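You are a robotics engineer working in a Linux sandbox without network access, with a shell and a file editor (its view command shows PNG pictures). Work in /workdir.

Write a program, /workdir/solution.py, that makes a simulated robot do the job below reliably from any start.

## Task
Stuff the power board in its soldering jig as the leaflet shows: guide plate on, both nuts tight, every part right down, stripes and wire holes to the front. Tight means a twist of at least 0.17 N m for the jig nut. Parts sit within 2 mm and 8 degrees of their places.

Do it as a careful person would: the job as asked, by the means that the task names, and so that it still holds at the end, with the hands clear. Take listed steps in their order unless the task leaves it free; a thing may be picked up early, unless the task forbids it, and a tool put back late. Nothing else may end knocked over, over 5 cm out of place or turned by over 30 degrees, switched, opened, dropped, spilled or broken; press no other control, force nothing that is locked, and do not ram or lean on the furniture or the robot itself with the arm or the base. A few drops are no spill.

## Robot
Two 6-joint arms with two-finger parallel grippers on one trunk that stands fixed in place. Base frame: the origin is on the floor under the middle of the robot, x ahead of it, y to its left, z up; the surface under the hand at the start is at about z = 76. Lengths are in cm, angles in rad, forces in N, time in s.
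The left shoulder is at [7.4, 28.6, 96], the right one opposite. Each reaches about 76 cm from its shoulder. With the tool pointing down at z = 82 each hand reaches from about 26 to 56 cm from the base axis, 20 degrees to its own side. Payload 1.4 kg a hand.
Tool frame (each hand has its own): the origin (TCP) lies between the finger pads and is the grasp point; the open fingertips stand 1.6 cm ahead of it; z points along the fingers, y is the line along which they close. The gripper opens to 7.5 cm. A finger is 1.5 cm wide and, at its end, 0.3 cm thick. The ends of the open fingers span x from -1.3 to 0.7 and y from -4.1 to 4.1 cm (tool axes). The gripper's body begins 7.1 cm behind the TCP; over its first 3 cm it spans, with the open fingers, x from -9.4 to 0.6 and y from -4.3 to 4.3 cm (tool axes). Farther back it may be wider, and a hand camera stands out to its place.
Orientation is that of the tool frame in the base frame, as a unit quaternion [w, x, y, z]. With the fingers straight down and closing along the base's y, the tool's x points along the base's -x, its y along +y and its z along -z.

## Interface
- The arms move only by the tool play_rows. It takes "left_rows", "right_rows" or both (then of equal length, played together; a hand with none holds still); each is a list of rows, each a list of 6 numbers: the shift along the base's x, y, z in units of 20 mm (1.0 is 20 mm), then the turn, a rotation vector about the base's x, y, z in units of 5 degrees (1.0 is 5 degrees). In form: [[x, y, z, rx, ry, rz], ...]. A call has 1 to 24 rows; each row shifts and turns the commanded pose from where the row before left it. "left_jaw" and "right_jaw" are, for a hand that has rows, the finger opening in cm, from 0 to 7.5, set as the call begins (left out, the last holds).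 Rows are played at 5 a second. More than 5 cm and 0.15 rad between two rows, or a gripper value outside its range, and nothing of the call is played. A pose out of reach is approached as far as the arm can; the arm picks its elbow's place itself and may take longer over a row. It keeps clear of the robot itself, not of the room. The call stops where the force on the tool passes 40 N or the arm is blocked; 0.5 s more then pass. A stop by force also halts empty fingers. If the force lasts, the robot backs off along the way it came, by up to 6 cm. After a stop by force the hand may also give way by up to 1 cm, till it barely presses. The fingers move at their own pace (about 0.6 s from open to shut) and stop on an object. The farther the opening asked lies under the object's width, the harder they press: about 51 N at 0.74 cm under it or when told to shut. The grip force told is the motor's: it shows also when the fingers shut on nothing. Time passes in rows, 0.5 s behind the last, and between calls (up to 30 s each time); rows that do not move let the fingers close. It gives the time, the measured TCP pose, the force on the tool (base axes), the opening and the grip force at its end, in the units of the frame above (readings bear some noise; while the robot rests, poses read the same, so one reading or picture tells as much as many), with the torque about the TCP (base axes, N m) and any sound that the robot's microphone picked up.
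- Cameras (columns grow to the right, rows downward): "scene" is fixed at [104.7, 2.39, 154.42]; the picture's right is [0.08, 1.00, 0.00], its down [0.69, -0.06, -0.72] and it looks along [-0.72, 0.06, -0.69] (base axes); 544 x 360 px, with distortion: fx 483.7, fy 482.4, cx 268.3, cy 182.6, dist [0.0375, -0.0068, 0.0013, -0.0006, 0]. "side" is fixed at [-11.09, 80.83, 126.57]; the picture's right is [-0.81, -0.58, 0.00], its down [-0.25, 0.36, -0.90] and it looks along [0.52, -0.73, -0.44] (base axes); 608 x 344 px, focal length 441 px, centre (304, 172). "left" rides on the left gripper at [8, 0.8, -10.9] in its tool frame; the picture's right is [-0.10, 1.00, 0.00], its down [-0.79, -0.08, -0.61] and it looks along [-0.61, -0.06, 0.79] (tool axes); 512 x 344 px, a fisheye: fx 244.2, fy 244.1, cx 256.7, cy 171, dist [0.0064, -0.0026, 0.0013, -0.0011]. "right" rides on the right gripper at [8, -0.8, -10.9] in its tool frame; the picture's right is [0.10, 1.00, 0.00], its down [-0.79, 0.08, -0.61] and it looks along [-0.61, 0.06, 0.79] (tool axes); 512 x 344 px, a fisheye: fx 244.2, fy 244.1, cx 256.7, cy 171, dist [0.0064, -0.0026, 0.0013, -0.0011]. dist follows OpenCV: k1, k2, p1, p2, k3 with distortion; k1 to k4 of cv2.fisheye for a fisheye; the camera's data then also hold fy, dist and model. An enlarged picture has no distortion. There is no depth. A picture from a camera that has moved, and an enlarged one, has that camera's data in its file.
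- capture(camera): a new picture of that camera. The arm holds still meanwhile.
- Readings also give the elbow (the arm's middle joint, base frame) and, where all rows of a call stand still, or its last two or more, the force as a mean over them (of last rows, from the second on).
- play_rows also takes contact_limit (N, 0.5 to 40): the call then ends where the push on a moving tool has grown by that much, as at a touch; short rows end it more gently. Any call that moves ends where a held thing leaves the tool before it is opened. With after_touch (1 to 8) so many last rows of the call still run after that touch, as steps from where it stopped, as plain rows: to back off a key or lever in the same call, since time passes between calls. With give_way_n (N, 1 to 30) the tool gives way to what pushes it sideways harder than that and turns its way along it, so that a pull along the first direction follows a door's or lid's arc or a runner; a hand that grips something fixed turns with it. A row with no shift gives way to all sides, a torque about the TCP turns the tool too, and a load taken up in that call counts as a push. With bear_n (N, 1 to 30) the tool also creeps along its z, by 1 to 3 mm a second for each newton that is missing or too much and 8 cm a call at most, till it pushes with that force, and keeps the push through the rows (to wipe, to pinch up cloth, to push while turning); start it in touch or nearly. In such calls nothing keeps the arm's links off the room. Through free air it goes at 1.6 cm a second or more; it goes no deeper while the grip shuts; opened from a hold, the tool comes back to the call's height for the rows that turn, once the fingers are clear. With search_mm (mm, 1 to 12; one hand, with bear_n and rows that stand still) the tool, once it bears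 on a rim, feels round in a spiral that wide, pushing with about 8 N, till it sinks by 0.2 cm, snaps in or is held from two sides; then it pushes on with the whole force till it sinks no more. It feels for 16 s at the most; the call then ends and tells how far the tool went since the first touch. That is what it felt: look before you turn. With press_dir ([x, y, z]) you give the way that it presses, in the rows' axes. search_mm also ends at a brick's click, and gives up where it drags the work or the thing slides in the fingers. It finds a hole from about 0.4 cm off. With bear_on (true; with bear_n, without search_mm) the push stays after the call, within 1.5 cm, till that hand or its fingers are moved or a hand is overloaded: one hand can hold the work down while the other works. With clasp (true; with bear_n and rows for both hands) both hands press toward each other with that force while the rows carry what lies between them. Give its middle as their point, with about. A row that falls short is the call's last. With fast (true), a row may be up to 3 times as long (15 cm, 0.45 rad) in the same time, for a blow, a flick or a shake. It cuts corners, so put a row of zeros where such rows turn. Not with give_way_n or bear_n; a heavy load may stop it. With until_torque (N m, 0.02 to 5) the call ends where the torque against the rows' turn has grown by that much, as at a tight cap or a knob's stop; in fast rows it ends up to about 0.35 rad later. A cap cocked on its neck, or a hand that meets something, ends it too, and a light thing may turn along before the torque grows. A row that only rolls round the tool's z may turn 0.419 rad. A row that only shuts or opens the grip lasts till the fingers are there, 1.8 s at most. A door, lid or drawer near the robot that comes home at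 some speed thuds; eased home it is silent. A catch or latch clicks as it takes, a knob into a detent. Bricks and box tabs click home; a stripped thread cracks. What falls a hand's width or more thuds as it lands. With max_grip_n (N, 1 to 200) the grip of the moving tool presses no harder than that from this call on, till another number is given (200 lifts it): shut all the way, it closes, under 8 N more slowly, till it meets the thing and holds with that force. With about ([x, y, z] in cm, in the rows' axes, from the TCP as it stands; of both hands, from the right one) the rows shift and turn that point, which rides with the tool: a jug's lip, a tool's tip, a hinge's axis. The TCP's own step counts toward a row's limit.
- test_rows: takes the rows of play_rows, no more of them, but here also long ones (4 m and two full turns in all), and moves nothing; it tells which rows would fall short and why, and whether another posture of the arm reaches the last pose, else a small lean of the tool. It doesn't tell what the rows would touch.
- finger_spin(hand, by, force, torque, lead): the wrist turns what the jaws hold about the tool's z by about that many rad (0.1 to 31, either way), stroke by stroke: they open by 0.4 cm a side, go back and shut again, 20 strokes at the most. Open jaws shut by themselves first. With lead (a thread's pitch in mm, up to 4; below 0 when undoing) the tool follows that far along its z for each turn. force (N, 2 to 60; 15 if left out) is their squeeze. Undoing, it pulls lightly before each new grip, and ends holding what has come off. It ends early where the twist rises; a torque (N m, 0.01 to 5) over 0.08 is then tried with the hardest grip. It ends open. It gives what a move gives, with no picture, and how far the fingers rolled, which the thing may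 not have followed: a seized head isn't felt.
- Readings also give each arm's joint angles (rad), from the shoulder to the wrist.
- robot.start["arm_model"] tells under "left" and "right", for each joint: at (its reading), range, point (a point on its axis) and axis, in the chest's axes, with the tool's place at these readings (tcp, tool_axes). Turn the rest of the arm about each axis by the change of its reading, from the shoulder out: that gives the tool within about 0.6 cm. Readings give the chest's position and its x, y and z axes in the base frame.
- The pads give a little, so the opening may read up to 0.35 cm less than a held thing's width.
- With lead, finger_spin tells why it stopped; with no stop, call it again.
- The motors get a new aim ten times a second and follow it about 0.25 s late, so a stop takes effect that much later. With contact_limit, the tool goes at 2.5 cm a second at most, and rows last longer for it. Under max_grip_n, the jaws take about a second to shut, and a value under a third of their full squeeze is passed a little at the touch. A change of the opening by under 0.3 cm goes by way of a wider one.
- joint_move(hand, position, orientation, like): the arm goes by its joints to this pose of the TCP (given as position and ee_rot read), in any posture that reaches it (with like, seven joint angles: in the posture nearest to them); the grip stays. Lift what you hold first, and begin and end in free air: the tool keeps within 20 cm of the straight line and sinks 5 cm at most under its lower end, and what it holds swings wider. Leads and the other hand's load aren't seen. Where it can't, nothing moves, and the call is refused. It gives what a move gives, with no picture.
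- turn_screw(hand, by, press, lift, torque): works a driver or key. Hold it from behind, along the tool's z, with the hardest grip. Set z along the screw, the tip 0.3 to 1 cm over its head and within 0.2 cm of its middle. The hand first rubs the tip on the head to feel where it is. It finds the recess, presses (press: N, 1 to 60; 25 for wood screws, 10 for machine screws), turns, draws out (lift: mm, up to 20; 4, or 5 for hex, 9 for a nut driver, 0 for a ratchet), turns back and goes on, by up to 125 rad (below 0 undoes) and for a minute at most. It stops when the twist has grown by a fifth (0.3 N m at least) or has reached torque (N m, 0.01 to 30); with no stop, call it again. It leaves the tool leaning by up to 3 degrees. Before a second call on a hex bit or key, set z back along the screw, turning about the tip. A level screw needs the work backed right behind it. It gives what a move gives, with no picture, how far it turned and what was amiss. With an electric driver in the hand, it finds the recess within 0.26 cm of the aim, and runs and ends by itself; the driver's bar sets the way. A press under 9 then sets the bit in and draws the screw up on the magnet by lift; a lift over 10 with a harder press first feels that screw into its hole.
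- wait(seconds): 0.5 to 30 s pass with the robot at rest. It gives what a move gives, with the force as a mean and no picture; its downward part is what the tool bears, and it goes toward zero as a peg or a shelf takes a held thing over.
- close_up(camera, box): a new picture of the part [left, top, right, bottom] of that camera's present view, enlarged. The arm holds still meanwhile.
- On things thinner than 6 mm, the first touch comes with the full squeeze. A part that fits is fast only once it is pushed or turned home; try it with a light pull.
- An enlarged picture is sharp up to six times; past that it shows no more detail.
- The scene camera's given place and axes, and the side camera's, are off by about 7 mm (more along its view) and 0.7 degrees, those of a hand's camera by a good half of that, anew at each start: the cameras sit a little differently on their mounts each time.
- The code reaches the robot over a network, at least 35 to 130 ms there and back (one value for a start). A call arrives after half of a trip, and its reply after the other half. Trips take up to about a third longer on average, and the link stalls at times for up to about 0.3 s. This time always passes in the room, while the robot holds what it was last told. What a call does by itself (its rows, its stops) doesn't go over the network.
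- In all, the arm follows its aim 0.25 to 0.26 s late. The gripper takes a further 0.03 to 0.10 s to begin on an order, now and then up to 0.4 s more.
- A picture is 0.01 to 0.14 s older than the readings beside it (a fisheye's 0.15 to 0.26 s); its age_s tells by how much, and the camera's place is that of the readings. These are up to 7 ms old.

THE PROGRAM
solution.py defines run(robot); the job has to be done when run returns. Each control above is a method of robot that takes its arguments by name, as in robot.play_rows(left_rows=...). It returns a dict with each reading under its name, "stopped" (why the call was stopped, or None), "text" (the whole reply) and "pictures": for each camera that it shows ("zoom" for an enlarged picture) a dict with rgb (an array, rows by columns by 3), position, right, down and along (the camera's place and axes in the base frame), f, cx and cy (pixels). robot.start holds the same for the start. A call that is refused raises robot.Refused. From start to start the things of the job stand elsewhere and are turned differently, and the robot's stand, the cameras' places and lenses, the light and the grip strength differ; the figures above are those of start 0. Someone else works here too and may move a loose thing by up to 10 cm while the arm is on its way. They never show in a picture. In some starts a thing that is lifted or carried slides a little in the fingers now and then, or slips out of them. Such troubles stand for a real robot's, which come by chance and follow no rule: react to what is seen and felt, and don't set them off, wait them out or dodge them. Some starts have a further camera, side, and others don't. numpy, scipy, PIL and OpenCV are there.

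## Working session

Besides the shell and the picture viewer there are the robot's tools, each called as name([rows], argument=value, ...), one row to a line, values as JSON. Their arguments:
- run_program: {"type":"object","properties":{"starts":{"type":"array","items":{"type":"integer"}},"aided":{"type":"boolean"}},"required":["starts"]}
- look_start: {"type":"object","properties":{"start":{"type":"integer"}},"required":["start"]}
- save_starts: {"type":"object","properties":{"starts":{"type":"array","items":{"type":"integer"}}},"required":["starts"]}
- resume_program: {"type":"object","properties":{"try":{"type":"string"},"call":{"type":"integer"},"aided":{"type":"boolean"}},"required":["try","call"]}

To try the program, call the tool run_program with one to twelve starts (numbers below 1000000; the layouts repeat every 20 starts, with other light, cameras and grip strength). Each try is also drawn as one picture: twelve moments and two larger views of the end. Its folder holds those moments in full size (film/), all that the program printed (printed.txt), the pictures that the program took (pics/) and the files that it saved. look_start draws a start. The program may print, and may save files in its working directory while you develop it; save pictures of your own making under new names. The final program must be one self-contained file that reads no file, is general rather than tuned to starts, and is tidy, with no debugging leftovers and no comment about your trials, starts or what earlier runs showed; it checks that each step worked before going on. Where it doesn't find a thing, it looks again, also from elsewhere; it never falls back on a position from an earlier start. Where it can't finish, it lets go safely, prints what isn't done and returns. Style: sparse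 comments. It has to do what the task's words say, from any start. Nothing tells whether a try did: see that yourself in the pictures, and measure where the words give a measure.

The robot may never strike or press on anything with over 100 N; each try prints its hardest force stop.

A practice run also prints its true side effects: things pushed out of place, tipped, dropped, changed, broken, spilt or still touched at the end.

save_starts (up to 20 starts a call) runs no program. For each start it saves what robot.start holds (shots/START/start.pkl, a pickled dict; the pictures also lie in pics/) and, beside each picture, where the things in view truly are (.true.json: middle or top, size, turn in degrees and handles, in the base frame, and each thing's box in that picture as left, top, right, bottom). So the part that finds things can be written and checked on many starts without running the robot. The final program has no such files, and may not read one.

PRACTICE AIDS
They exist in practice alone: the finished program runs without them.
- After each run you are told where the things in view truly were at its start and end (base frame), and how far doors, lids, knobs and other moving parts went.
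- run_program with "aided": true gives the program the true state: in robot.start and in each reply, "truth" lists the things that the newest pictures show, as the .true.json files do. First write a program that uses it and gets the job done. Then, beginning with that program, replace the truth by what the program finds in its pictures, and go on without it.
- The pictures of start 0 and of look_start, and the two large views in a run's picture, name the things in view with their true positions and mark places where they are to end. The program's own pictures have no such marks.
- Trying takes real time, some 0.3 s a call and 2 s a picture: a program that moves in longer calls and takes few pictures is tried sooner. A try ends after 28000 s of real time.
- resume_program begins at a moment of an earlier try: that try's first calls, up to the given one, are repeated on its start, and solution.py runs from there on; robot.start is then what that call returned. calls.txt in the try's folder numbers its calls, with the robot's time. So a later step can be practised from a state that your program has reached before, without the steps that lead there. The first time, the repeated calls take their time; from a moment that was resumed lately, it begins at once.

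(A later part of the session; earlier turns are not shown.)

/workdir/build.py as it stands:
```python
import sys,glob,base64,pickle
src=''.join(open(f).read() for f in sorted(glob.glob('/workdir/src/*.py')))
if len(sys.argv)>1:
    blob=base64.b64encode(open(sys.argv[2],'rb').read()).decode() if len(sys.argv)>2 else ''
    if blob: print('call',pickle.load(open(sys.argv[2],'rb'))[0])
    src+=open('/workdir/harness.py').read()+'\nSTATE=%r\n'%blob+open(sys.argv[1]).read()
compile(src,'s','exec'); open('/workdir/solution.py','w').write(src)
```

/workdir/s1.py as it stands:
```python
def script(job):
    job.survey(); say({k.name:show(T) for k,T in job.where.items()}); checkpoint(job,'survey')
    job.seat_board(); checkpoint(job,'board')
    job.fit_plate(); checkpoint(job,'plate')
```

run_program(starts=[0], aided=true)

```text
start 0: the program ran to its end; ended at 118 s after 101 calls; force stops 0; side effects: none; picture: runs/010_start0/film.png
truly, at the start (base frame, cm): bare power board middle [45.2, 30.5, 79.0], turned 0.0 degrees; guide plate middle [45.2, 45.5, 78.9], turned 0.0 degrees; transformer middle [52.4, -8.4, 78.8], turned -90.0 degrees; ring choke middle [52.4, -15.2, 78.9], turned -90.0 degrees; large capacitor middle [52.4, -21.6, 79.0], turned -90.0 degrees; large capacitor middle [52.4, -27.6, 79.0], turned -90.0 degrees; small capacitor middle [47.2, -21.6, 78.5], turned -90.0 degrees; small capacitor middle [47.2, -27.6, 78.5], turned -90.0 degrees; film capacitor middle [47.0, -8.4, 78.3], turned -90.0 degrees; film capacitor middle [47.0, -14.8, 78.3], turned -90.0 degrees; relay middle [42.2, -8.4, 78.3], turned -90.0 degrees; relay middle [42.2, -14.8, 78.3], turned -90.0 degrees; relay middle [42.2, -21.6, 78.3],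 turned -90.0 degrees; relay middle [42.2, -27.6, 78.3], turned -90.0 degrees; three-way terminal middle [37.6, -14.8, 78.3], turned -90.0 degrees; three-way terminal middle [37.6, -21.6, 78.3], turned -90.0 degrees
truly, at the end (base frame, cm): bare power board middle [46.6, 10.0, 80.4], turned -90.0 degrees; guide plate middle [46.0, 10.0, 82.5], turned -90.0 degrees; transformer middle [52.4, -8.4, 78.8], turned -90.0 degrees; ring choke middle [52.4, -15.2, 78.9], turned -90.0 degrees; large capacitor middle [52.4, -21.6, 79.0], turned -90.0 degrees; large capacitor middle [52.4, -27.6, 79.0], turned -90.0 degrees; small capacitor middle [47.2, -21.6, 78.5], turned -90.0 degrees; small capacitor middle [47.2, -27.6, 78.5], turned -90.0 degrees; film capacitor middle [47.0, -8.4, 78.3], turned -90.0 degrees; film capacitor middle [47.0, -14.8, 78.3], turned -90.0 degrees; relay middle [42.2, -8.4, 78.3], turned -90.0 degrees; relay middle [42.2, -14.8, 78.3], turned -90.0 degrees; relay middle [42.2, -21.6, 78.3], turned -90.0 degrees; relay middle [42.2, -27.6, 78.3], turned -90.0 degrees; three-way terminal middle [37.6, -14.8, 78.3], turned -90.0 degrees; three-way terminal middle [37.6, -21.6, 78.3], turned -90.0 degrees
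72, 82.49]), 'miss', array([-0.09, -0.08, -0.03, -0.04,  0.23,  0.26]))
[66 75s] settle (False, 8, array([-0.16, -0.02, -0.16,  0.11,  0.81,  0.05]))
[67 75s] is_at ('left', array([-0.11, -0.21, -0.25]), array([ 1.74,  1.97, -3.62]))
[68 78s] go ('left', array([47.79,  9.73, 81.29]), 'miss', array([-0.14,  0.09, -0.62,  0.6 ,  0.82,  0.04]))
[70 79s] grip ((5.5,), 5.53, 0.1)
[71 81s] go ('left', array([47.86,  9.62, 86.69]), 'miss', array([-0.34,  0.17, -0.07,  0.13,  0.57,  0.13]))
[72 81s] CHECKPOINT board wall 112
[73 85s] go ('left', array([45.84, 43.25, 85.07]), 'miss', array([ 0.08, -0.29, -0.6 , -0.6 ,  0.15,  0.18]))
[74 85s] is_at ('left', array([ 0.01,  0.19, -0.04]), array([-0.38,  0.12, -3.81]))
[75 87s] go ('left', array([45.37, 43.94, 82.36]), 'miss', array([-0.41, -0.02, -0.5 , -0.88,  0.38,  0.13]))
[76 87s] is_at ('left', array([ 0.01,  0.19, -0.04]), array([-0.74,  0.47, -3.81]))
[77 89s] go ('left', array([45.39, 44.2 , 80.08]), 'miss', array([ 0.35,  0.03,  0.15, -0.29, -0.18, -0.43]))
[80 92s] settle (True, 3, array([ 0.09,  0.03,  0.1 , -0.09,  0.63, -0.03]))
[81 94s] grip ((0,), 2.95, 51.1)
[82 96s] go ('left', array([45.31, 44.17, 86.98]), 'miss', array([ 0.73,  0.48,  0.96,  0.81, -1.91,  0.1 ]))
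[83 100s] go ('left', array([44.36,  9.87, 88.3 ]), 'miss', array([-0.12, -0.07, -0.42,  0.48, -0.42, -0.06]))
[84 100s] is_at ('left', array([ 1.1 , -0.29, -1.03]), array([-0.49,  6.47, -3.29]))
[85 102s] go ('left', array([44.41,  9.8 , 85.24]), 'miss', array([-0.12, -0.23, -0.2 , -0.2 ,  0.07, -0.25]))
[86 102s] is_at ('left', array([ 0.23, -0.02, -0.64]), array([ 1.81,  2.84, -3.11]))
[87 104s] go ('left', array([44.41,  9.8 , 84.04]), 'miss', array([ 0.1 , -0.02, -0.44,  0.24,  0.19,  0.26]))
[91 108s] settle (True, 4, array([ 0.03,  0.01,  0.13, -0.11,  0.09,  0.15]))
[92 108s] is_at ('left', array([ 0.07, -0.05, -0.51]), array([ 1.84,  1.6 , -3.42]))
[93 110s] go ('left', array([44.41,  9.8 , 84.03]), 'miss', array([ 0.18, -0.14,  0.04, -0.26, -0.54,  0.12]))
[95 112s] settle (True, 2, array([-0.04, -0.01,  0.05,  0.11, -0.09,  0.01]))
[96 112s] is_at ('left', array([-0.02, -0.09, -0.44]), array([ 2.25,  1.41, -3.49]))
[97 114s] go ('left', array([44.41,  9.8 , 81.73]), 'miss', array([ 0.2 ,  0.04, -1.78,  0.07,  0.29, -0.02]))
[99 116s] grip ((5.0,), 4.97, 0.1)
[100 118s] go ('left', array([44.45,  9.62, 87.61]), 'miss', array([-0.25,  0.04,  0.  ,  0.23,  0.1 ,  0.  ]))
[101 118s] CHECKPOINT plate wall 180
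[101 118s] END wall 180
```

```bash
cd /workdir && ls && wc -l src/* harness.py build.py s1.py && cat src/a_geom.py src/a_look.py
```

```text
B009.pkl
D009.pkl
J009.pkl
R009.pkl
T_board.pkl
T_boardB.pkl
T_jig.pkl
T_plate.pkl
T_plateB.pkl
a1.py
a10.py
a11.py
a12.py
a13.py
a14.py
a15.py
a16.py
a17.py
a2.py
a3.py
a4.py
a5.py
a6.py
a7.py
a8.py
a9.py
an1.py
an2.py
an3.py
an4.py
build.py
corr.pkl
dev.py
fing.pkl
harness.py
kin.py
m1.py
m2.py
m3.py
m4.py
m5.py
m6.py
mont.py
ov.py
pics
reach.py
reach2.py
runs
s1.py
shots
solution.py
src
start0
v
vis0.py
  115 src/a_geom.py
  141 src/a_look.py
  131 src/b_view.py
  237 src/c_arm.py
  198 src/d_job.py
   83 harness.py
    7 build.py
    4 s1.py
  916 total
import itertools

import cv2
import numpy as np
from numpy.linalg import inv, norm
from scipy.spatial.transform import Rotation

DOWN = np.diag([-1.0, 1.0, -1.0])


def rot(vector):
    return cv2.Rodrigues(np.array(vector, float))[0]


def rotvec(R):
    return Rotation.from_matrix(R).as_rotvec()


def rx(degrees):
    return rot([np.radians(degrees), 0, 0])


def ry(degrees):
    return rot([0, np.radians(degrees), 0])


def rz(degrees):
    return rot([0, 0, np.radians(degrees)])


def pose(p=(0, 0, 0), R=np.eye(3)):
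    T = np.eye(4)
    T[:3, :3], T[:3, 3] = R, p
    return T


def nudge(v):
    return pose(v[:3], rot(v[3:]))


def gap(A, B):
    """Shift and turn that take pose A to pose B, in A's axes."""
    D = inv(A) @ B
    return np.r_[D[:3, 3], rotvec(D[:3, :3])]


def apply(T, X):
    return np.asarray(X, float) @ T[:3, :3].T + T[:3, 3]


def yaw_of(T):
    return np.degrees(np.arctan2(T[1, 0] - T[0, 1], T[0, 0] + T[1, 1]))


def tilt_of(T):
    return np.degrees(np.arccos(np.clip(T[2, 2], -1, 1)))


def wrap(degrees, period=360):
    return (degrees + period / 2) % period - period / 2


# An edge model has a row for each point: place, tangent, and the sign of the step in brightness toward the
# tangent's right as seen from the camera (0 if unknown). Outlines run so that their right is outward.

def line(a, b, n, sign=0):
    a, b = np.array(a, float), np.array(b, float)
    t = (np.arange(n)[:, None] + 1) / (n + 1)
    return np.c_[a + (b - a) * t, np.tile(np.r_[(b - a) / norm(b - a), sign], (n, 1))]


def corners(x, y, w, h, z):
    return np.array([(x + i * w / 2, y + j * h / 2, z) for i, j in ((-1, -1), (1, -1), (1, 1), (-1, 1))])


def outline(x, y, w, h, z, sign=0, step=0.3):
    c = corners(x, y, w, h, z)
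    return np.vstack([line(c[i - 1], c[i], max(2, int(norm(c[i] - c[i - 1]) / step)), sign) for i in range(4)])


def ring(x, y, r, z, sign=0, n=24):
    a = np.arange(n) * 2 * np.pi / n
    return np.c_[x + r * np.cos(a), y + r * np.sin(a), z + 0 * a, -np.sin(a), np.cos(a), 0 * a, sign + 0 * a]


def facing(edges, eye):
    """Which points of a level outline belong to a wall that the eye sees from outside."""
    return ((eye[:2] - edges[:, :2]) * np.c_[edges[:, 4], -edges[:, 3]]).sum(1) > 0


def lowered(edges, depth):
    return edges - np.outer(np.broadcast_to(depth, len(edges)), [0, 0, 1, 0, 0, 0, 0])


def moved(T, edges):
    return np.c_[apply(T, edges[:, :3]), edges[:, 3:6] @ T[:3, :3].T, edges[:, 6]]


def prism(eye, w, h, top, foot, round_=False, x=0.0, y=0.0, step=0.15):
    """Silhouette of an upright block or cylinder, and the edges inside it."""
    if round_:
        rim = ring(x, y, w / 2, top, n=int(np.pi * w / step))
        d = eye[:2] - (x, y)
        half = np.arccos(min(w / 2 / norm(d), 1))
        posts = [(x + w / 2 * np.cos(a), y + w / 2 * np.sin(a)) for a in np.arctan2(d[1], d[0]) + np.array([-half, half])]
        sides = [line((*posts[0], top), (*posts[0], foot), 10), line((*posts[1], foot), (*posts[1], top), 10)]
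    else:
        rim = outline(x, y, w, h, top, step=step)
        c = corners(x, y, w, h, top)
        seen = [eye[0] < x - w / 2, eye[1] < y - h / 2, eye[0] > x + w / 2, eye[1] > y + h / 2]
        down = np.array([0, 0, foot - top])
        sides = [line(*((c[i], c[i] + down) if seen[(i + 1) % 4] else (c[i] + down, c[i])), 10)
                 for i in range(4) if seen[i] != seen[(i + 1) % 4]]
    near = facing(rim, eye)
    return np.vstack([lowered(rim, near * (top - foot))] + sides), rim[near]


# Colours relative to the fingers' grey: red against green, yellow against blue, brightness.
PALETTE = [("grey", (-0.05, -0.07, 0.19)), ("grey", (-0.03, -0.05, 0.28)), ("grey", (-0.04, -0.03, 0.08)),
           ("black", (0.0, 0.0, -0.03)), ("black", (0.0, 0.05, -0.15)), ("black", (0.15, 0.05, -0.1)),
           ("bench", (-0.27, 0.0, 0.06)), ("bench", (-0.2, 0.05, -0.05)),
           ("green", (-0.55, 0.0, 0.15)), ("green", (-0.9, 0.05, 0.1)), ("green", (-0.3, -0.02, 0.22)),
           ("green", (-0.55, 0.2, 0.05)),
           ("khaki", (0.03, 0.25, 0.22)), ("khaki", (0.04, 0.3, 0.12)),
           ("brown", (0.3, 0.2, 0.05)), ("brown", (0.38, 0.3, -0.05)), ("brown", (0.2, 0.12, 0.08)),
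           ("pink", (0.18, 0.05, 0.23)), ("pink", (0.25, 0.12, 0.18)),
           ("red", (1.05, 0.55, 0.1)), ("orange", (0.75, 0.73, 0.15)),
           ("yellow", (0.24, 0.75, 0.17)),
           ("blue", (-0.25, -0.65, 0.1)), ("blue", (-0.05, -0.35, 0.03))]

# The inner edge, tip and outer edge of a finger in tool axes, y measured from its pad.
FINGER = [((-2.29, 0.01, -0.43), (-0.55, 0, 1.6), 10), ((-0.55, 0, 1.6), (0.45, 0, 1.6), 6),
          ((0.48, 0.02, 1.67), (0.55, 0.17, 1.67), 3), ((0.6, 0.305, 1.42), (0.58, 0.84, -1.48), 10)]
FINGER_HULLS = [[(0.65, 0.3, 1.67), (0.5, 0, 1.67), (-0.55, 0, 1.6), (-2.3, 0, -0.4), (0.8, 0.75, -1.5), (0.8, 0, -1.5)],
                [(-2.3, 0, -0.4), (0.8, 0.75, -1.5), (0.8, 0, -1.5), (1.1, 2.6, -5), (1.1, 2.6, -7), (1.1, 0, -7), (-7, 0.2, -6)]]
GRIPPER_BODY = [(x, y, z) for x in (-9, 1.0) for y in (-5.5, 5.5) for z in (-6.9, -9)]
TIP = 1.6


def finger_edges(opening):
    left = [line(*[np.multiply(p, (1, -1, 1)) - (0, opening / 2, 0) for p in (b, a)], n, 1) for a, b, n in FINGER]
    right = [line(*[np.add(p, (0, opening / 2, 0)) for p in (a, b)], n, 1) for a, b, n in FINGER]
    return np.vstack(left + right) * [1, 1, 1, 1, 1, 1, -1]


def inside(x, y, cx, cy, w, h):
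    return (abs(x - cx) < w / 2) & (abs(y - cy) < h / 2)


# The kit. Each thing's axes: x along its length, -y to its front, z up.

WINDOWS = {
    "two-way terminal": [(-7.2, -5.1)],
    "three-way terminal": [(-2.4, -5.1), (2.4, -5.1), (7.2, -5.1)],
    "relay": [(-8.0, -2.2), (-4.4, -2.2), (4.4, -2.2), (8.0, -2.2)],
    "small capacitor": [(4.4, 1.0), (7.8, 1.0)],
    "film capacitor": [(-8.0, 0.6), (-4.2, 0.6)],
    "ring choke": [(-2.0, 4.8)],
    "transformer": [(-7.2, 4.0)],
    "large capacitor": [(3.0, 4.5), (7.4, 4.5)],
}
SIZES = {"two-way terminal": (1.8, 1.4, 2.1), "three-way terminal": (2.4, 1.4, 2.1), "relay": (2.0, 1.6, 2.1),
         "small capacitor": (1.6, 1.6, 2.5), "film capacitor": (2.6, 1.2, 2.2), "ring choke": (2.8, 1.6, 3.3),
         "transformer": (4.2, 3.5, 3.1), "large capacitor": (2.5, 2.5, 3.5)}
ROUND = ("small capacitor", "large capacitor")
STUDS = [(-11.4, 0.0), (11.4, 1.8)]
SINK = (0.0, 1.2, 3.4, 1.4)
HANDLE = (0.0, -2.0, 3.0, 1.4)


class Plate:
    name = "guide plate"
    colours = ("khaki",)
    openings = [(x, y, SIZES[k][0] + 0.08, SIZES[k][1] + 0.08, k in ROUND) for k in WINDOWS for x, y in WINDOWS[k]]
    openings.append((0.0, 1.2, 3.78, 1.78, False))
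    rims = np.vstack([ring(x, y, w / 2, 0, 1) if round_ else outline(x, y, w, h, 0, 1) for x, y, w, h, round_ in openings])
    rim = outline(0, 0, 24.4, 13.4, 0, -1, 0.6)
    solids = [np.vstack([corners(*HANDLE, 0), corners(*HANDLE, 2.2)])]

    @classmethod
    def edges(cls, eye):
        return np.vstack([cls.rims, cls.rim[~facing(cls.rim, eye)]])

    @classmethod
    def border(cls, eye):
        return np.vstack([cls.rims[::2], cls.rim, cls.rim])

    @classmethod
    def stencil(cls, x, y):
        holes = np.any([inside(x, y, *o[:4]) for o in cls.openings], axis=0)
        return 2.0 * (inside(x, y, 0, 0, 24.4, 13.4) & ~holes) - inside(x, y, 0, 0, 25.4, 14.4)


class Board:
    name = "board"
    colours = ("green",)
    legs = {"two-way terminal": [(-0.4, 0), (0.4, 0)], "three-way terminal": [(-0.75, 0), (0, 0), (0.75, 0)],
            "relay": corners(0, 0, 1.2, 0.8, 0)[:, :2], "small capacitor": [(0, -0.375), (0, 0.375)],
            "film capacitor": [(-1, 0), (1, 0)], "ring choke": corners(0, 0, 1.8, 0.8, 0)[:, :2],
            "transformer": corners(0, 0, 2.0, 2.5, 0)[:, :2], "large capacitor": [(0, -0.5), (0, 0.5)]}
    pads = np.vstack([ring(x + i, y + j, 0.23, 0, -1, 6) for k, pins in legs.items() for x, y in WINDOWS[k] for i, j in pins])
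    rim = outline(0, 0, 20, 13, 0)
    solids = [np.vstack([corners(*SINK, 0), corners(*SINK, 2.6)])]

    @classmethod
    def edges(cls, eye):
        return np.vstack([cls.pads, lowered(cls.rim, 0.16 * facing(cls.rim, eye))])

    @classmethod
    def border(cls, eye):
        return cls.rim - [0, 0, 0, 0, 0, 0, 1]

    @staticmethod
    def stencil(x, y):
        return 2.0 * (inside(x, y, 0, 0, 20, 13) & ~inside(x, y, *SINK)) - inside(x, y, 0, 0, 22, 15)


class Jig:
    name = "jig"
    colours = ("brown",)
    rim = outline(0, 0, 24.96, 14.96, 0)
    label = outline(0, -7.15, 6, 0.5, 0, -1, 0.15)
    solids = []

    @classmethod
    def edges(cls, eye):
        near = cls.rim[facing(cls.rim, eye)]
        return np.vstack([cls.rim, lowered(near, 1.7), cls.label])

    @classmethod
    def border(cls, eye):
        return lowered(cls.rim, 1.7 * facing(cls.rim, eye)) - [0, 0, 0, 0, 0, 0, 1]

    @staticmethod
    def stencil(x, y):
        frame = inside(x, y, 0, 0, 25, 15) & ~inside(x, y, 0, 0, 19.4, 12.4) & ~inside(x, y, 0, -7.15, 6, 0.6)
        return 2.0 * frame - (inside(x, y, 0, 0, 27, 17) & ~inside(x, y, 0, 0, 16, 9))


class Foam:
    name = "foam"
    colours = ("pink",)
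    rim = outline(0, 0, 25.6, 21.45, 0, 0, 0.4)
    solids = []

    @classmethod
    def edges(cls, eye):
        return cls.rim

    @classmethod
    def border(cls, eye):
        return cls.rim - [0, 0, 0, 0, 0, 0, 1]

    @staticmethod
    def stencil(x, y):
        return 2.0 * inside(x, y, 0, 0, 25.6, 21.45) - inside(x, y, 0, 0, 28.6, 24.4)
```

```bash
cd /workdir && cat src/b_view.py
```

```text
class View:
    """An undistorted picture from a hand's camera. Poses given to it map a thing's axes to the camera's."""

    def __init__(self, picture):
        self.rgb = picture["rgb"]
        self.f = picture["f"]
        self.centre = np.array([picture["cx"], picture["cy"]])
        self.size = np.array(self.rgb.shape[1::-1])
        self.smooth = cv2.GaussianBlur(self.rgb.astype(np.float32), (0, 0), 0.7)
        self.hidden = np.zeros(self.rgb.shape[:2], np.uint8)

    def project(self, T, X):
        Y = apply(T, X)
        return Y[..., :2] / np.maximum(Y[..., 2:], 0.5) * self.f + self.centre

    def on_plane(self, T, pixels, z):
        back = inv(T)
        pixels = np.asarray(pixels, float)
        rays = np.concatenate([(pixels - self.centre) / self.f, np.ones(pixels.shape[:-1] + (1,))], -1) @ back[:3, :3].T
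        return back[:3, 3] + rays * (z - back[2, 3]) / rays[..., 2:]

    def hide(self, T, X, margin=3):
        hull = cv2.convexHull(np.clip(self.project(T, X), -5000, 5000).astype(np.int32))
        cv2.fillConvexPoly(self.hidden, hull, 1)
        cv2.polylines(self.hidden, [hull], True, 1, 2 * margin)

    def shows(self, u, margin=3):
        inside = ((u > margin) & (u < self.size - 1 - margin)).all(-1)
        i = np.clip(np.rint(u), 0, self.size - 1).astype(int)
        return inside & (self.hidden[i[..., 1], i[..., 0]] == 0)

    def sample(self, u, image=None):
        u = np.asarray(u, np.float32)
        flat = u.reshape(-1, 2)
        flat = np.resize(flat, (len(flat) // 1024 + 1, 1024, 2))
        image = self.smooth if image is None else image
        out = cv2.remap(image, flat, None, cv2.INTER_LINEAR, borderMode=cv2.BORDER_REPLICATE)
        return out.reshape((-1,) + image.shape[2:])[:u.size // 2].reshape(u.shape[:-1] + image.shape[2:])

    def normals(self, T, edges):
        u = self.project(T, edges[:, :3])
        t = self.project(T, edges[:, :3] + 0.01 * edges[:, 3:6]) - u
        t /= norm(t, axis=1, keepdims=True) + 1e-9
        return u, np.c_[-t[:, 1], t[:, 0]]

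    def find_edges(self, T, edges, reach, image=None, least=2.0):
        """For each model point, the strongest step in the picture along its normal."""
        u, n = self.normals(T, edges)
        s = np.arange(-reach - 1, reach + 1.01, 0.5)
        t = np.c_[n[:, 1], -n[:, 0]]
        spots = u[:, None, None] + n[:, None, None] * s[:, None, None] + t[:, None, None] * np.array([-1.5, 0, 1.5])[:, None]
        profile = self.sample(spots, image).reshape(len(u), len(s), 3, -1).mean(2)
        step = profile[:, 2:] - profile[:, :-2]
        power = norm(step, axis=2) * (step.sum(2) * edges[:, 6:] >= 0)
        s = s[1:-1]
        k = np.arange(len(u))
        i = np.argmax((power * np.exp(-0.5 * (s / reach) ** 2))[:, 1:-1], axis=1) + 1
        for _ in range(2):
            i = np.clip(i + (power[k, i + 1] > power[k, i]) - (power[k, i - 1] > power[k, i]), 1, len(s) - 2)
        a, b, c = power[k, i - 1], power[k, i], power[k, i + 1]
        d = s[i] + 0.5 * np.clip(0.5 * (a - c) / np.minimum(a - 2 * b + c, -1e-6), -1, 1)
        seen = self.shows(u)
        found = u + n * d[:, None]
        return found, n, seen, seen & (b > least) & self.shows(found)

    def fit(self, T, model, spread, reaches=(6, 3, 1.5), image=None, least=2.0, prior=None):
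        """Moves T till the model's edges lie on the picture's. Returns it with the share of points that agree."""
        prior = T if prior is None else prior
        weight = 1 / np.maximum(np.asarray(spread, float), 1e-6)
        for reach in reaches:
            edges = model(inv(T)[:3, 3]) if callable(model) else model
            found, n, seen, good = self.find_edges(T, edges, reach, image, least)
            X, found, n = edges[good, :3], found[good], n[good]
            for _ in range(4):
                Y = apply(T, X)
                miss = ((Y[:, :2] / Y[:, 2:] * self.f + self.centre - found) * n).sum(1)
                g = np.c_[n, -(n * Y[:, :2]).sum(1) / Y[:, 2]] * self.f / Y[:, 2:] @ T[:3, :3]
                J = np.c_[g, np.cross(X, g)]
                w = 1 / (1 + (miss / max(0.5, reach / 3)) ** 2) / max(0.7, reach / 3) ** 2
                H = J.T @ (J * w[:, None]) + np.diag(weight ** 2)
                T = T @ nudge(-np.linalg.solve(H, J.T @ (w * miss) + weight ** 2 * gap(prior, T)))
        self.doubt = np.sqrt(np.diag(inv(H)))
        self.points = int((np.abs(miss) < 1).sum())
        return T, self.points / max(seen.sum(), 12)

    def locate(self, T, X, image, reach, step=2):
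        """Shifts T across the line of sight to where the image is highest at the points X, weighted by their 4th column."""
        u = self.project(T, X[:, :3])
        span = np.arange(-reach, reach + 1, step)
        shifts = np.stack(np.meshgrid(span, span), -1).reshape(-1, 1, 2)
        score = self.sample(u + shifts, image) @ X[:, 3]
        depth = apply(T, X[:, :3].mean(0))[2]
        return pose(np.r_[shifts[score.argmax(), 0] * depth / self.f, 0]) @ T, score.max()

    def balance(self, grey):
        """Sorts the pixels by colour, given how the grey of the fingers looks."""
        self.grey = grey
        c = self.smooth / (grey / grey.mean()).astype(np.float32)
        total = c.sum(2) + 10
        self.tint = np.dstack([3 * (c[..., 0] - c[..., 1]) / total,
                               3 * ((c[..., 0] + c[..., 1]) / 2 - c[..., 2]) / total,
                               0.2 * np.log(total / (grey.sum() + 10), dtype=np.float32)])
        tints = np.array([t for _, t in PALETTE], np.float32)
        self.labels = np.argmax(self.tint @ tints.T - (tints ** 2).sum(1) / 2, axis=2)

    def where(self, *colours):
        return np.isin([name for name, _ in PALETTE], colours)[self.labels] & (self.hidden == 0)

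    def contrast(self, *colours):
        """+1 on these colours, -1 on others, 0 where the view is hidden."""
        return cv2.GaussianBlur(2 * self.where(*colours).astype(np.float32) - (self.hidden == 0), (0, 0), 1.0)

    def scan(self, T, z, colours, stencil, yaws, centre, radius, cell=0.3):
        """Best place at height z for a flat stencil of +1 and -1 (a function of x, y), seen from above."""
        n, m = int(radius / cell), int(15.5 / cell)
        grid = np.stack(np.meshgrid(*[np.arange(-n - m, n + m + 1) * cell] * 2), -1)
        X = np.dstack([grid + centre[:2], np.full(grid.shape[:2], z)])
        u = self.project(T, X)
        top = self.sample(u, self.contrast(*colours)) * (self.shows(u) & (apply(T, X)[..., 2] > 1))
        top = cv2.GaussianBlur(top.astype(np.float32), (0, 0), 1.0)
        best = (-1, None)
        for yaw in yaws:
            local = grid[n:-n, n:-n] @ rz(yaw)[:2, :2]
            form = stencil(local[..., 0], local[..., 1]).astype(np.float32)
            form /= 2 * np.where(form > 0, (form > 0).sum(), (form < 0).sum())
            _, score, _, (i, j) = cv2.minMaxLoc(cv2.matchTemplate(top, form, cv2.TM_CCORR))
            if score > best[0]:
                best = (score, pose(X[j + m, i + m], rz(yaw)))
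        return best
```

```bash
cd /workdir && cat src/c_arm.py
```

```text
class Trouble(Exception):
    pass


class Chain:
    """An arm's kinematics."""
    JOINTS = [0, 1, 3, 4, 5, 6]

    def __init__(self, model, chest):
        self.at = np.array(model["at"])[self.JOINTS]
        self.limits = np.array(model["range"])[self.JOINTS]
        self.points = apply(chest, np.array(model["point"])[self.JOINTS])
        self.axes = np.array(model["axis"])[self.JOINTS] @ chest[:3, :3].T
        self.axes /= norm(self.axes, axis=1, keepdims=True)
        self.tool = chest @ pose(model["tcp"], rot(rotvec(np.array(model["tool_axes"]).T)))

    def forward(self, q):
        T, axes, points = np.eye(4), [], []
        for axis, point, angle in zip(self.axes, self.points, q - self.at):
            axes.append(T[:3, :3] @ axis)
            points.append(apply(T, point))
            R = rot(axis * angle)
            T = T @ pose(point - R @ point, R)
        T = T @ self.tool
        return T, np.c_[np.cross(axes, T[:3, 3] - np.array(points)), axes].T

    def solve(self, goal, q):
        """Joint angles for a pose, or None where it is out of comfortable reach."""
        for _ in range(25):
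            T, J = self.forward(q)
            miss = np.r_[goal[:3, 3] - T[:3, 3], rotvec(goal[:3, :3] @ T[:3, :3].T)]
            if norm(miss) < 1e-4:
                return q
            step = np.linalg.lstsq(J, miss, rcond=None)[0]
            q = q + step * min(1, 0.4 / np.abs(step).max())
        return None

    def easy(self, q, margin=0.0):
        if q is None:
            return False
        T, _ = self.forward(np.r_[q[:3], self.at[3:]])
        wrist = apply(T @ inv(self.tool), self.points[3])
        shoulder = apply(self.forward(np.r_[q[0], self.at[1:]])[0] @ inv(self.tool), self.points[1])
        span = norm(self.points[2] - self.points[1]) + norm(self.points[3] - self.points[2])
        within = (q > self.limits[:, 0] + 0.05 + margin) & (q < self.limits[:, 1] - 0.05 - margin)
        return within.all() and norm(wrist - shoulder) < span * (0.985 - 0.1 * margin)


class Arm:
    """Moves one arm against its joints' friction and keeps track of where its tool truly is."""
    BAND = np.array([9, 26, 19, 12, 13, 13]) * 1e-3
    SCATTER = np.array([1.0, 2.5, 2.5, 1.8, 1.8, 1.8]) * 1e-3
    WIDE, MIDDLE, NEAR = [96, 0, 416, 290], [116, 0, 396, 250], [156, 30, 356, 230]

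    def __init__(self, robot, side):
        self.robot, self.side = robot, side
        start = robot.start
        chest = pose(start["chest position"], rot(rotvec(np.array(start["chest axes"]).T)))
        self.chain = Chain(start["arm_model"][side], chest)
        self.take(start)
        self.command = self.q.copy()
        self.band = self.BAND.copy()
        self.heading = np.zeros(6)
        camera = start["pictures"][side]
        axes = rot(rotvec(np.c_[camera["right"], camera["down"], camera["along"]]))
        self.eye = inv(pose(camera["position"], axes)) @ self.read
        self.grey = None
        self.twist, self.shift = np.zeros(3), np.zeros(3)
        self.fixes = []

    def take(self, reply):
        self.reply = reply
        w, x, y, z = reply[self.side + "_ee_rot"]
        self.read = pose(reply[self.side + "_position"], Rotation.from_quat([x, y, z, w]).as_matrix())
        q = np.array(reply[self.side + "_joint angles"])[Chain.JOINTS]
        exact = self.chain.solve(self.read, q)
        self.q = q if exact is None or np.abs(exact - q).max() > 0.05 else exact
        self.opening = reply[self.side + "_grip_width"]
        self.squeeze = reply[self.side + "_finger_force"]

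    # The read pose is corrected by a shift, and by a twist about the TCP that swings with the shoulder.

    def swing(self, p):
        d = p - self.chain.points[0]
        return rot([0, 0, np.arctan2(d[1], d[0])])

    @property
    def tool(self):
        p = self.read[:3, 3]
        return pose(p + self.shift, rot(self.swing(p) @ self.twist) @ self.read[:3, :3])

    def as_read(self, T):
        p = T[:3, 3] - self.shift
        return pose(p, rot(-self.swing(p) @ self.twist) @ T[:3, :3])

    def is_at(self, T):
        p = self.read[:3, 3]
        self.shift = T[:3, 3] - p
        self.twist = self.swing(p).T @ rotvec(T[:3, :3] @ self.read[:3, :3].T)
        self.fixes = [f for f in self.fixes if norm(f[0] - p) > 4] + [(p, self.twist, self.shift)]

    def reaches(self, T, margin=0.05):
        return self.chain.easy(self.chain.solve(self.as_read(T), self.chain.at), margin)

    # Motion

    def play(self, commands, jaw=None, free=True, **options):
        rows, T = [], self.chain.forward(self.command)[0]
        for command in commands:
            N = self.chain.forward(command)[0]
            shift, turn = N[:3, 3] - T[:3, 3], rotvec(N[:3, :3] @ T[:3, :3].T)
            parts = int(max(norm(shift) / 4.8, norm(turn) / 0.145)) + 1
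            rows += [list(np.r_[shift / 2, np.degrees(turn) / 5] / parts)] * parts
            T = N
        if jaw is not None:
            options[self.side + "_jaw"] = float(np.clip(jaw, 0, 7.5))
        before = self.q
        for chunk in np.array_split(rows, (len(rows) - 1) // 24 + 1):
            self.take(self.robot.play_rows(**{self.side + "_rows": chunk.tolist()}, **options))
            if self.reply["stopped"]:
                self.command, self.heading = self.q.copy(), np.zeros(6)
                return False
        self.command = np.array(commands[-1])
        slack = self.command - self.q
        if free:
            way = np.sign(slack)
            ran = (self.q - before) * way > 0.003
            turned = ran & (self.heading == -way)
            self.band = np.clip(self.band + 0.1 * turned * (np.abs(slack) - self.band), 0.6 * self.BAND, 1.5 * self.BAND)
            self.heading = np.where(ran, way, self.heading)
            self.command = self.q + np.where(ran, way * self.band, np.clip(slack, -1.8 * self.band, 1.8 * self.band))
        return True

    def route(self, goals, step):
        """Joint angles along straight lines through the goals."""
        path, T = [self.q], self.read
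        for goal in goals:
            goal = self.as_read(goal)
            turn = rotvec(goal[:3, :3] @ T[:3, :3].T)
            n = int(max(norm(goal[:3, 3] - T[:3, 3]) / step, norm(turn) / min(0.13, 0.1 * step))) + 1
            for t in np.arange(1, n + 1) / n:
                q = self.chain.solve(pose(T[:3, 3] + t * (goal[:3, 3] - T[:3, 3]), rot(turn * t) @ T[:3, :3]), path[-1])
                if not self.chain.easy(q, -0.04):
                    raise Trouble("a pose is out of the %s arm's reach" % self.side)
                path.append(q)
            T = goal

    def follow(self, path, rest=1, **options):
        """Leads each joint by its dead band, on the side to which it is going."""
        slack, commands = self.command - self.q, []
        anchor = path[0].copy()
        for q in path[1:]:
            going = np.abs(q - anchor) > 0.002
            slack = np.where(going, np.sign(q - anchor) * self.band, np.clip(slack, -self.band, self.band))
            anchor = np.where(going, q, anchor)
            commands.append(q + slack)
        return self.play(commands + commands[-1:] * rest, **options)

    def go(self, *goals, step=2.5, **options):
        far = norm(goals[-1][:3, 3] - self.tool[:3, 3]) > 7
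        if far and self.fixes:
            _, self.twist, self.shift = min(self.fixes, key=lambda f: norm(f[0] - goals[-1][:3, 3]))
        return self.follow(self.route(goals, step), **options)

    def miss(self, goal, point):
        T = self.tool
        return np.r_[apply(goal, point) - apply(T, point), np.degrees(rotvec(goal[:3, :3] @ T[:3, :3].T))]

    def settle(self, goal, within, point=(0, 0, 0), tries=8):
        """Nudges as few joints as will do, till a point of the tool is within these cm and degrees of the goal."""
        within = np.array(within, float)
        for _ in range(tries):
            miss = self.miss(goal, point)
            if (np.abs(miss) < within).all():
                return True
            J = self.chain.forward(self.q)[1]
            J[:3] += np.cross(J[3:].T, self.tool[:3, :3] @ point).T
            J = np.r_[J[:3], np.degrees(J[3:])] / within[:, None]
            best, change = np.inf, None
            for used in itertools.product((False, True), repeat=6):
                A = J * used
                d = np.linalg.solve(A.T @ A + np.eye(6) * 400, A.T @ (miss / within))
                cost = norm(A @ d - miss / within) ** 2 + norm(A * self.SCATTER) ** 2 + 400 * norm(d) ** 2
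                if any(used) and cost < best:
                    best, change = cost, d
            way, slack = np.sign(change), self.command - self.q
            lead = np.where(way != 0, way * np.maximum(self.band, way * slack), 0.5 * slack)
            self.play([self.q + change + lead] * 2)
        return (np.abs(self.miss(goal, point)) < within).all()

    def relax(self):
        return self.q + 0.3 * (self.command - self.q)

    def grip(self, opening, rows=3, **options):
        self.play([self.command] * rows, jaw=opening, free=False, **options)

    # Sight

    def look(self, box=WIDE):
        view = View(self.robot.close_up(camera=self.side, box=list(box))["pictures"]["zoom"])
        view.world = self.eye @ inv(self.tool)
        if self.grey is not None:
            for way, hull in itertools.product((-1, 1), FINGER_HULLS):
                view.hide(self.eye, (np.array(hull) + (0, self.opening / 2, 0)) * (1, way, 1))
            view.hide(self.eye, GRIPPER_BODY)
            view.balance(self.grey * self.finger_colour(view).mean() / self.grey.mean())
        return view

    def learn_camera(self):
        """Finds the camera's true place on the hand, and its colour cast, from the look of the fingers."""
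        self.grey = None
        view = self.look([166, 90, 346, 270])
        edges = finger_edges(self.opening)
        brightness = np.log(view.smooth.max(2) + 10)
        best = (-np.inf, None)
        for depth in np.arange(-1.6, 1.7, 0.4):
            T = pose((0, 0, depth)) @ self.eye
            u, n = view.normals(T, edges)
            span = np.arange(-50, 51, 2)
            shifts = np.stack(np.meshgrid(span, span), -1).reshape(-1, 1, 2)
            steps = view.sample(shifts + u - 3 * n, brightness) - view.sample(shifts + u + 3 * n, brightness)
            score = np.clip(steps, -0.3, 0.3).mean(1)
            if score.max() > best[0]:
                best = (score.max(), pose(np.r_[shifts[score.argmax(), 0] * 14.5 / view.f, 0]) @ T)
        eye, share = view.fit(best[1], edges, (0.5, 0.5, 0.5, 0.001, 0.001, 0.003), (5, 3, 2, 1.5), least=4)
        if share < 0.8:
            return False
        self.eye = eye
        self.grey = self.finger_colour(view)
        return True

    def finger_colour(self, view):
        spots = [(0.8, way * (self.opening / 2 + y), z) for way in (-1, 1) for y in (0.6, 0.8, 1.0) for z in (-2.8, -3.2, -3.6)]
        return np.median(view.sample(view.project(self.eye, spots)), axis=0)
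```

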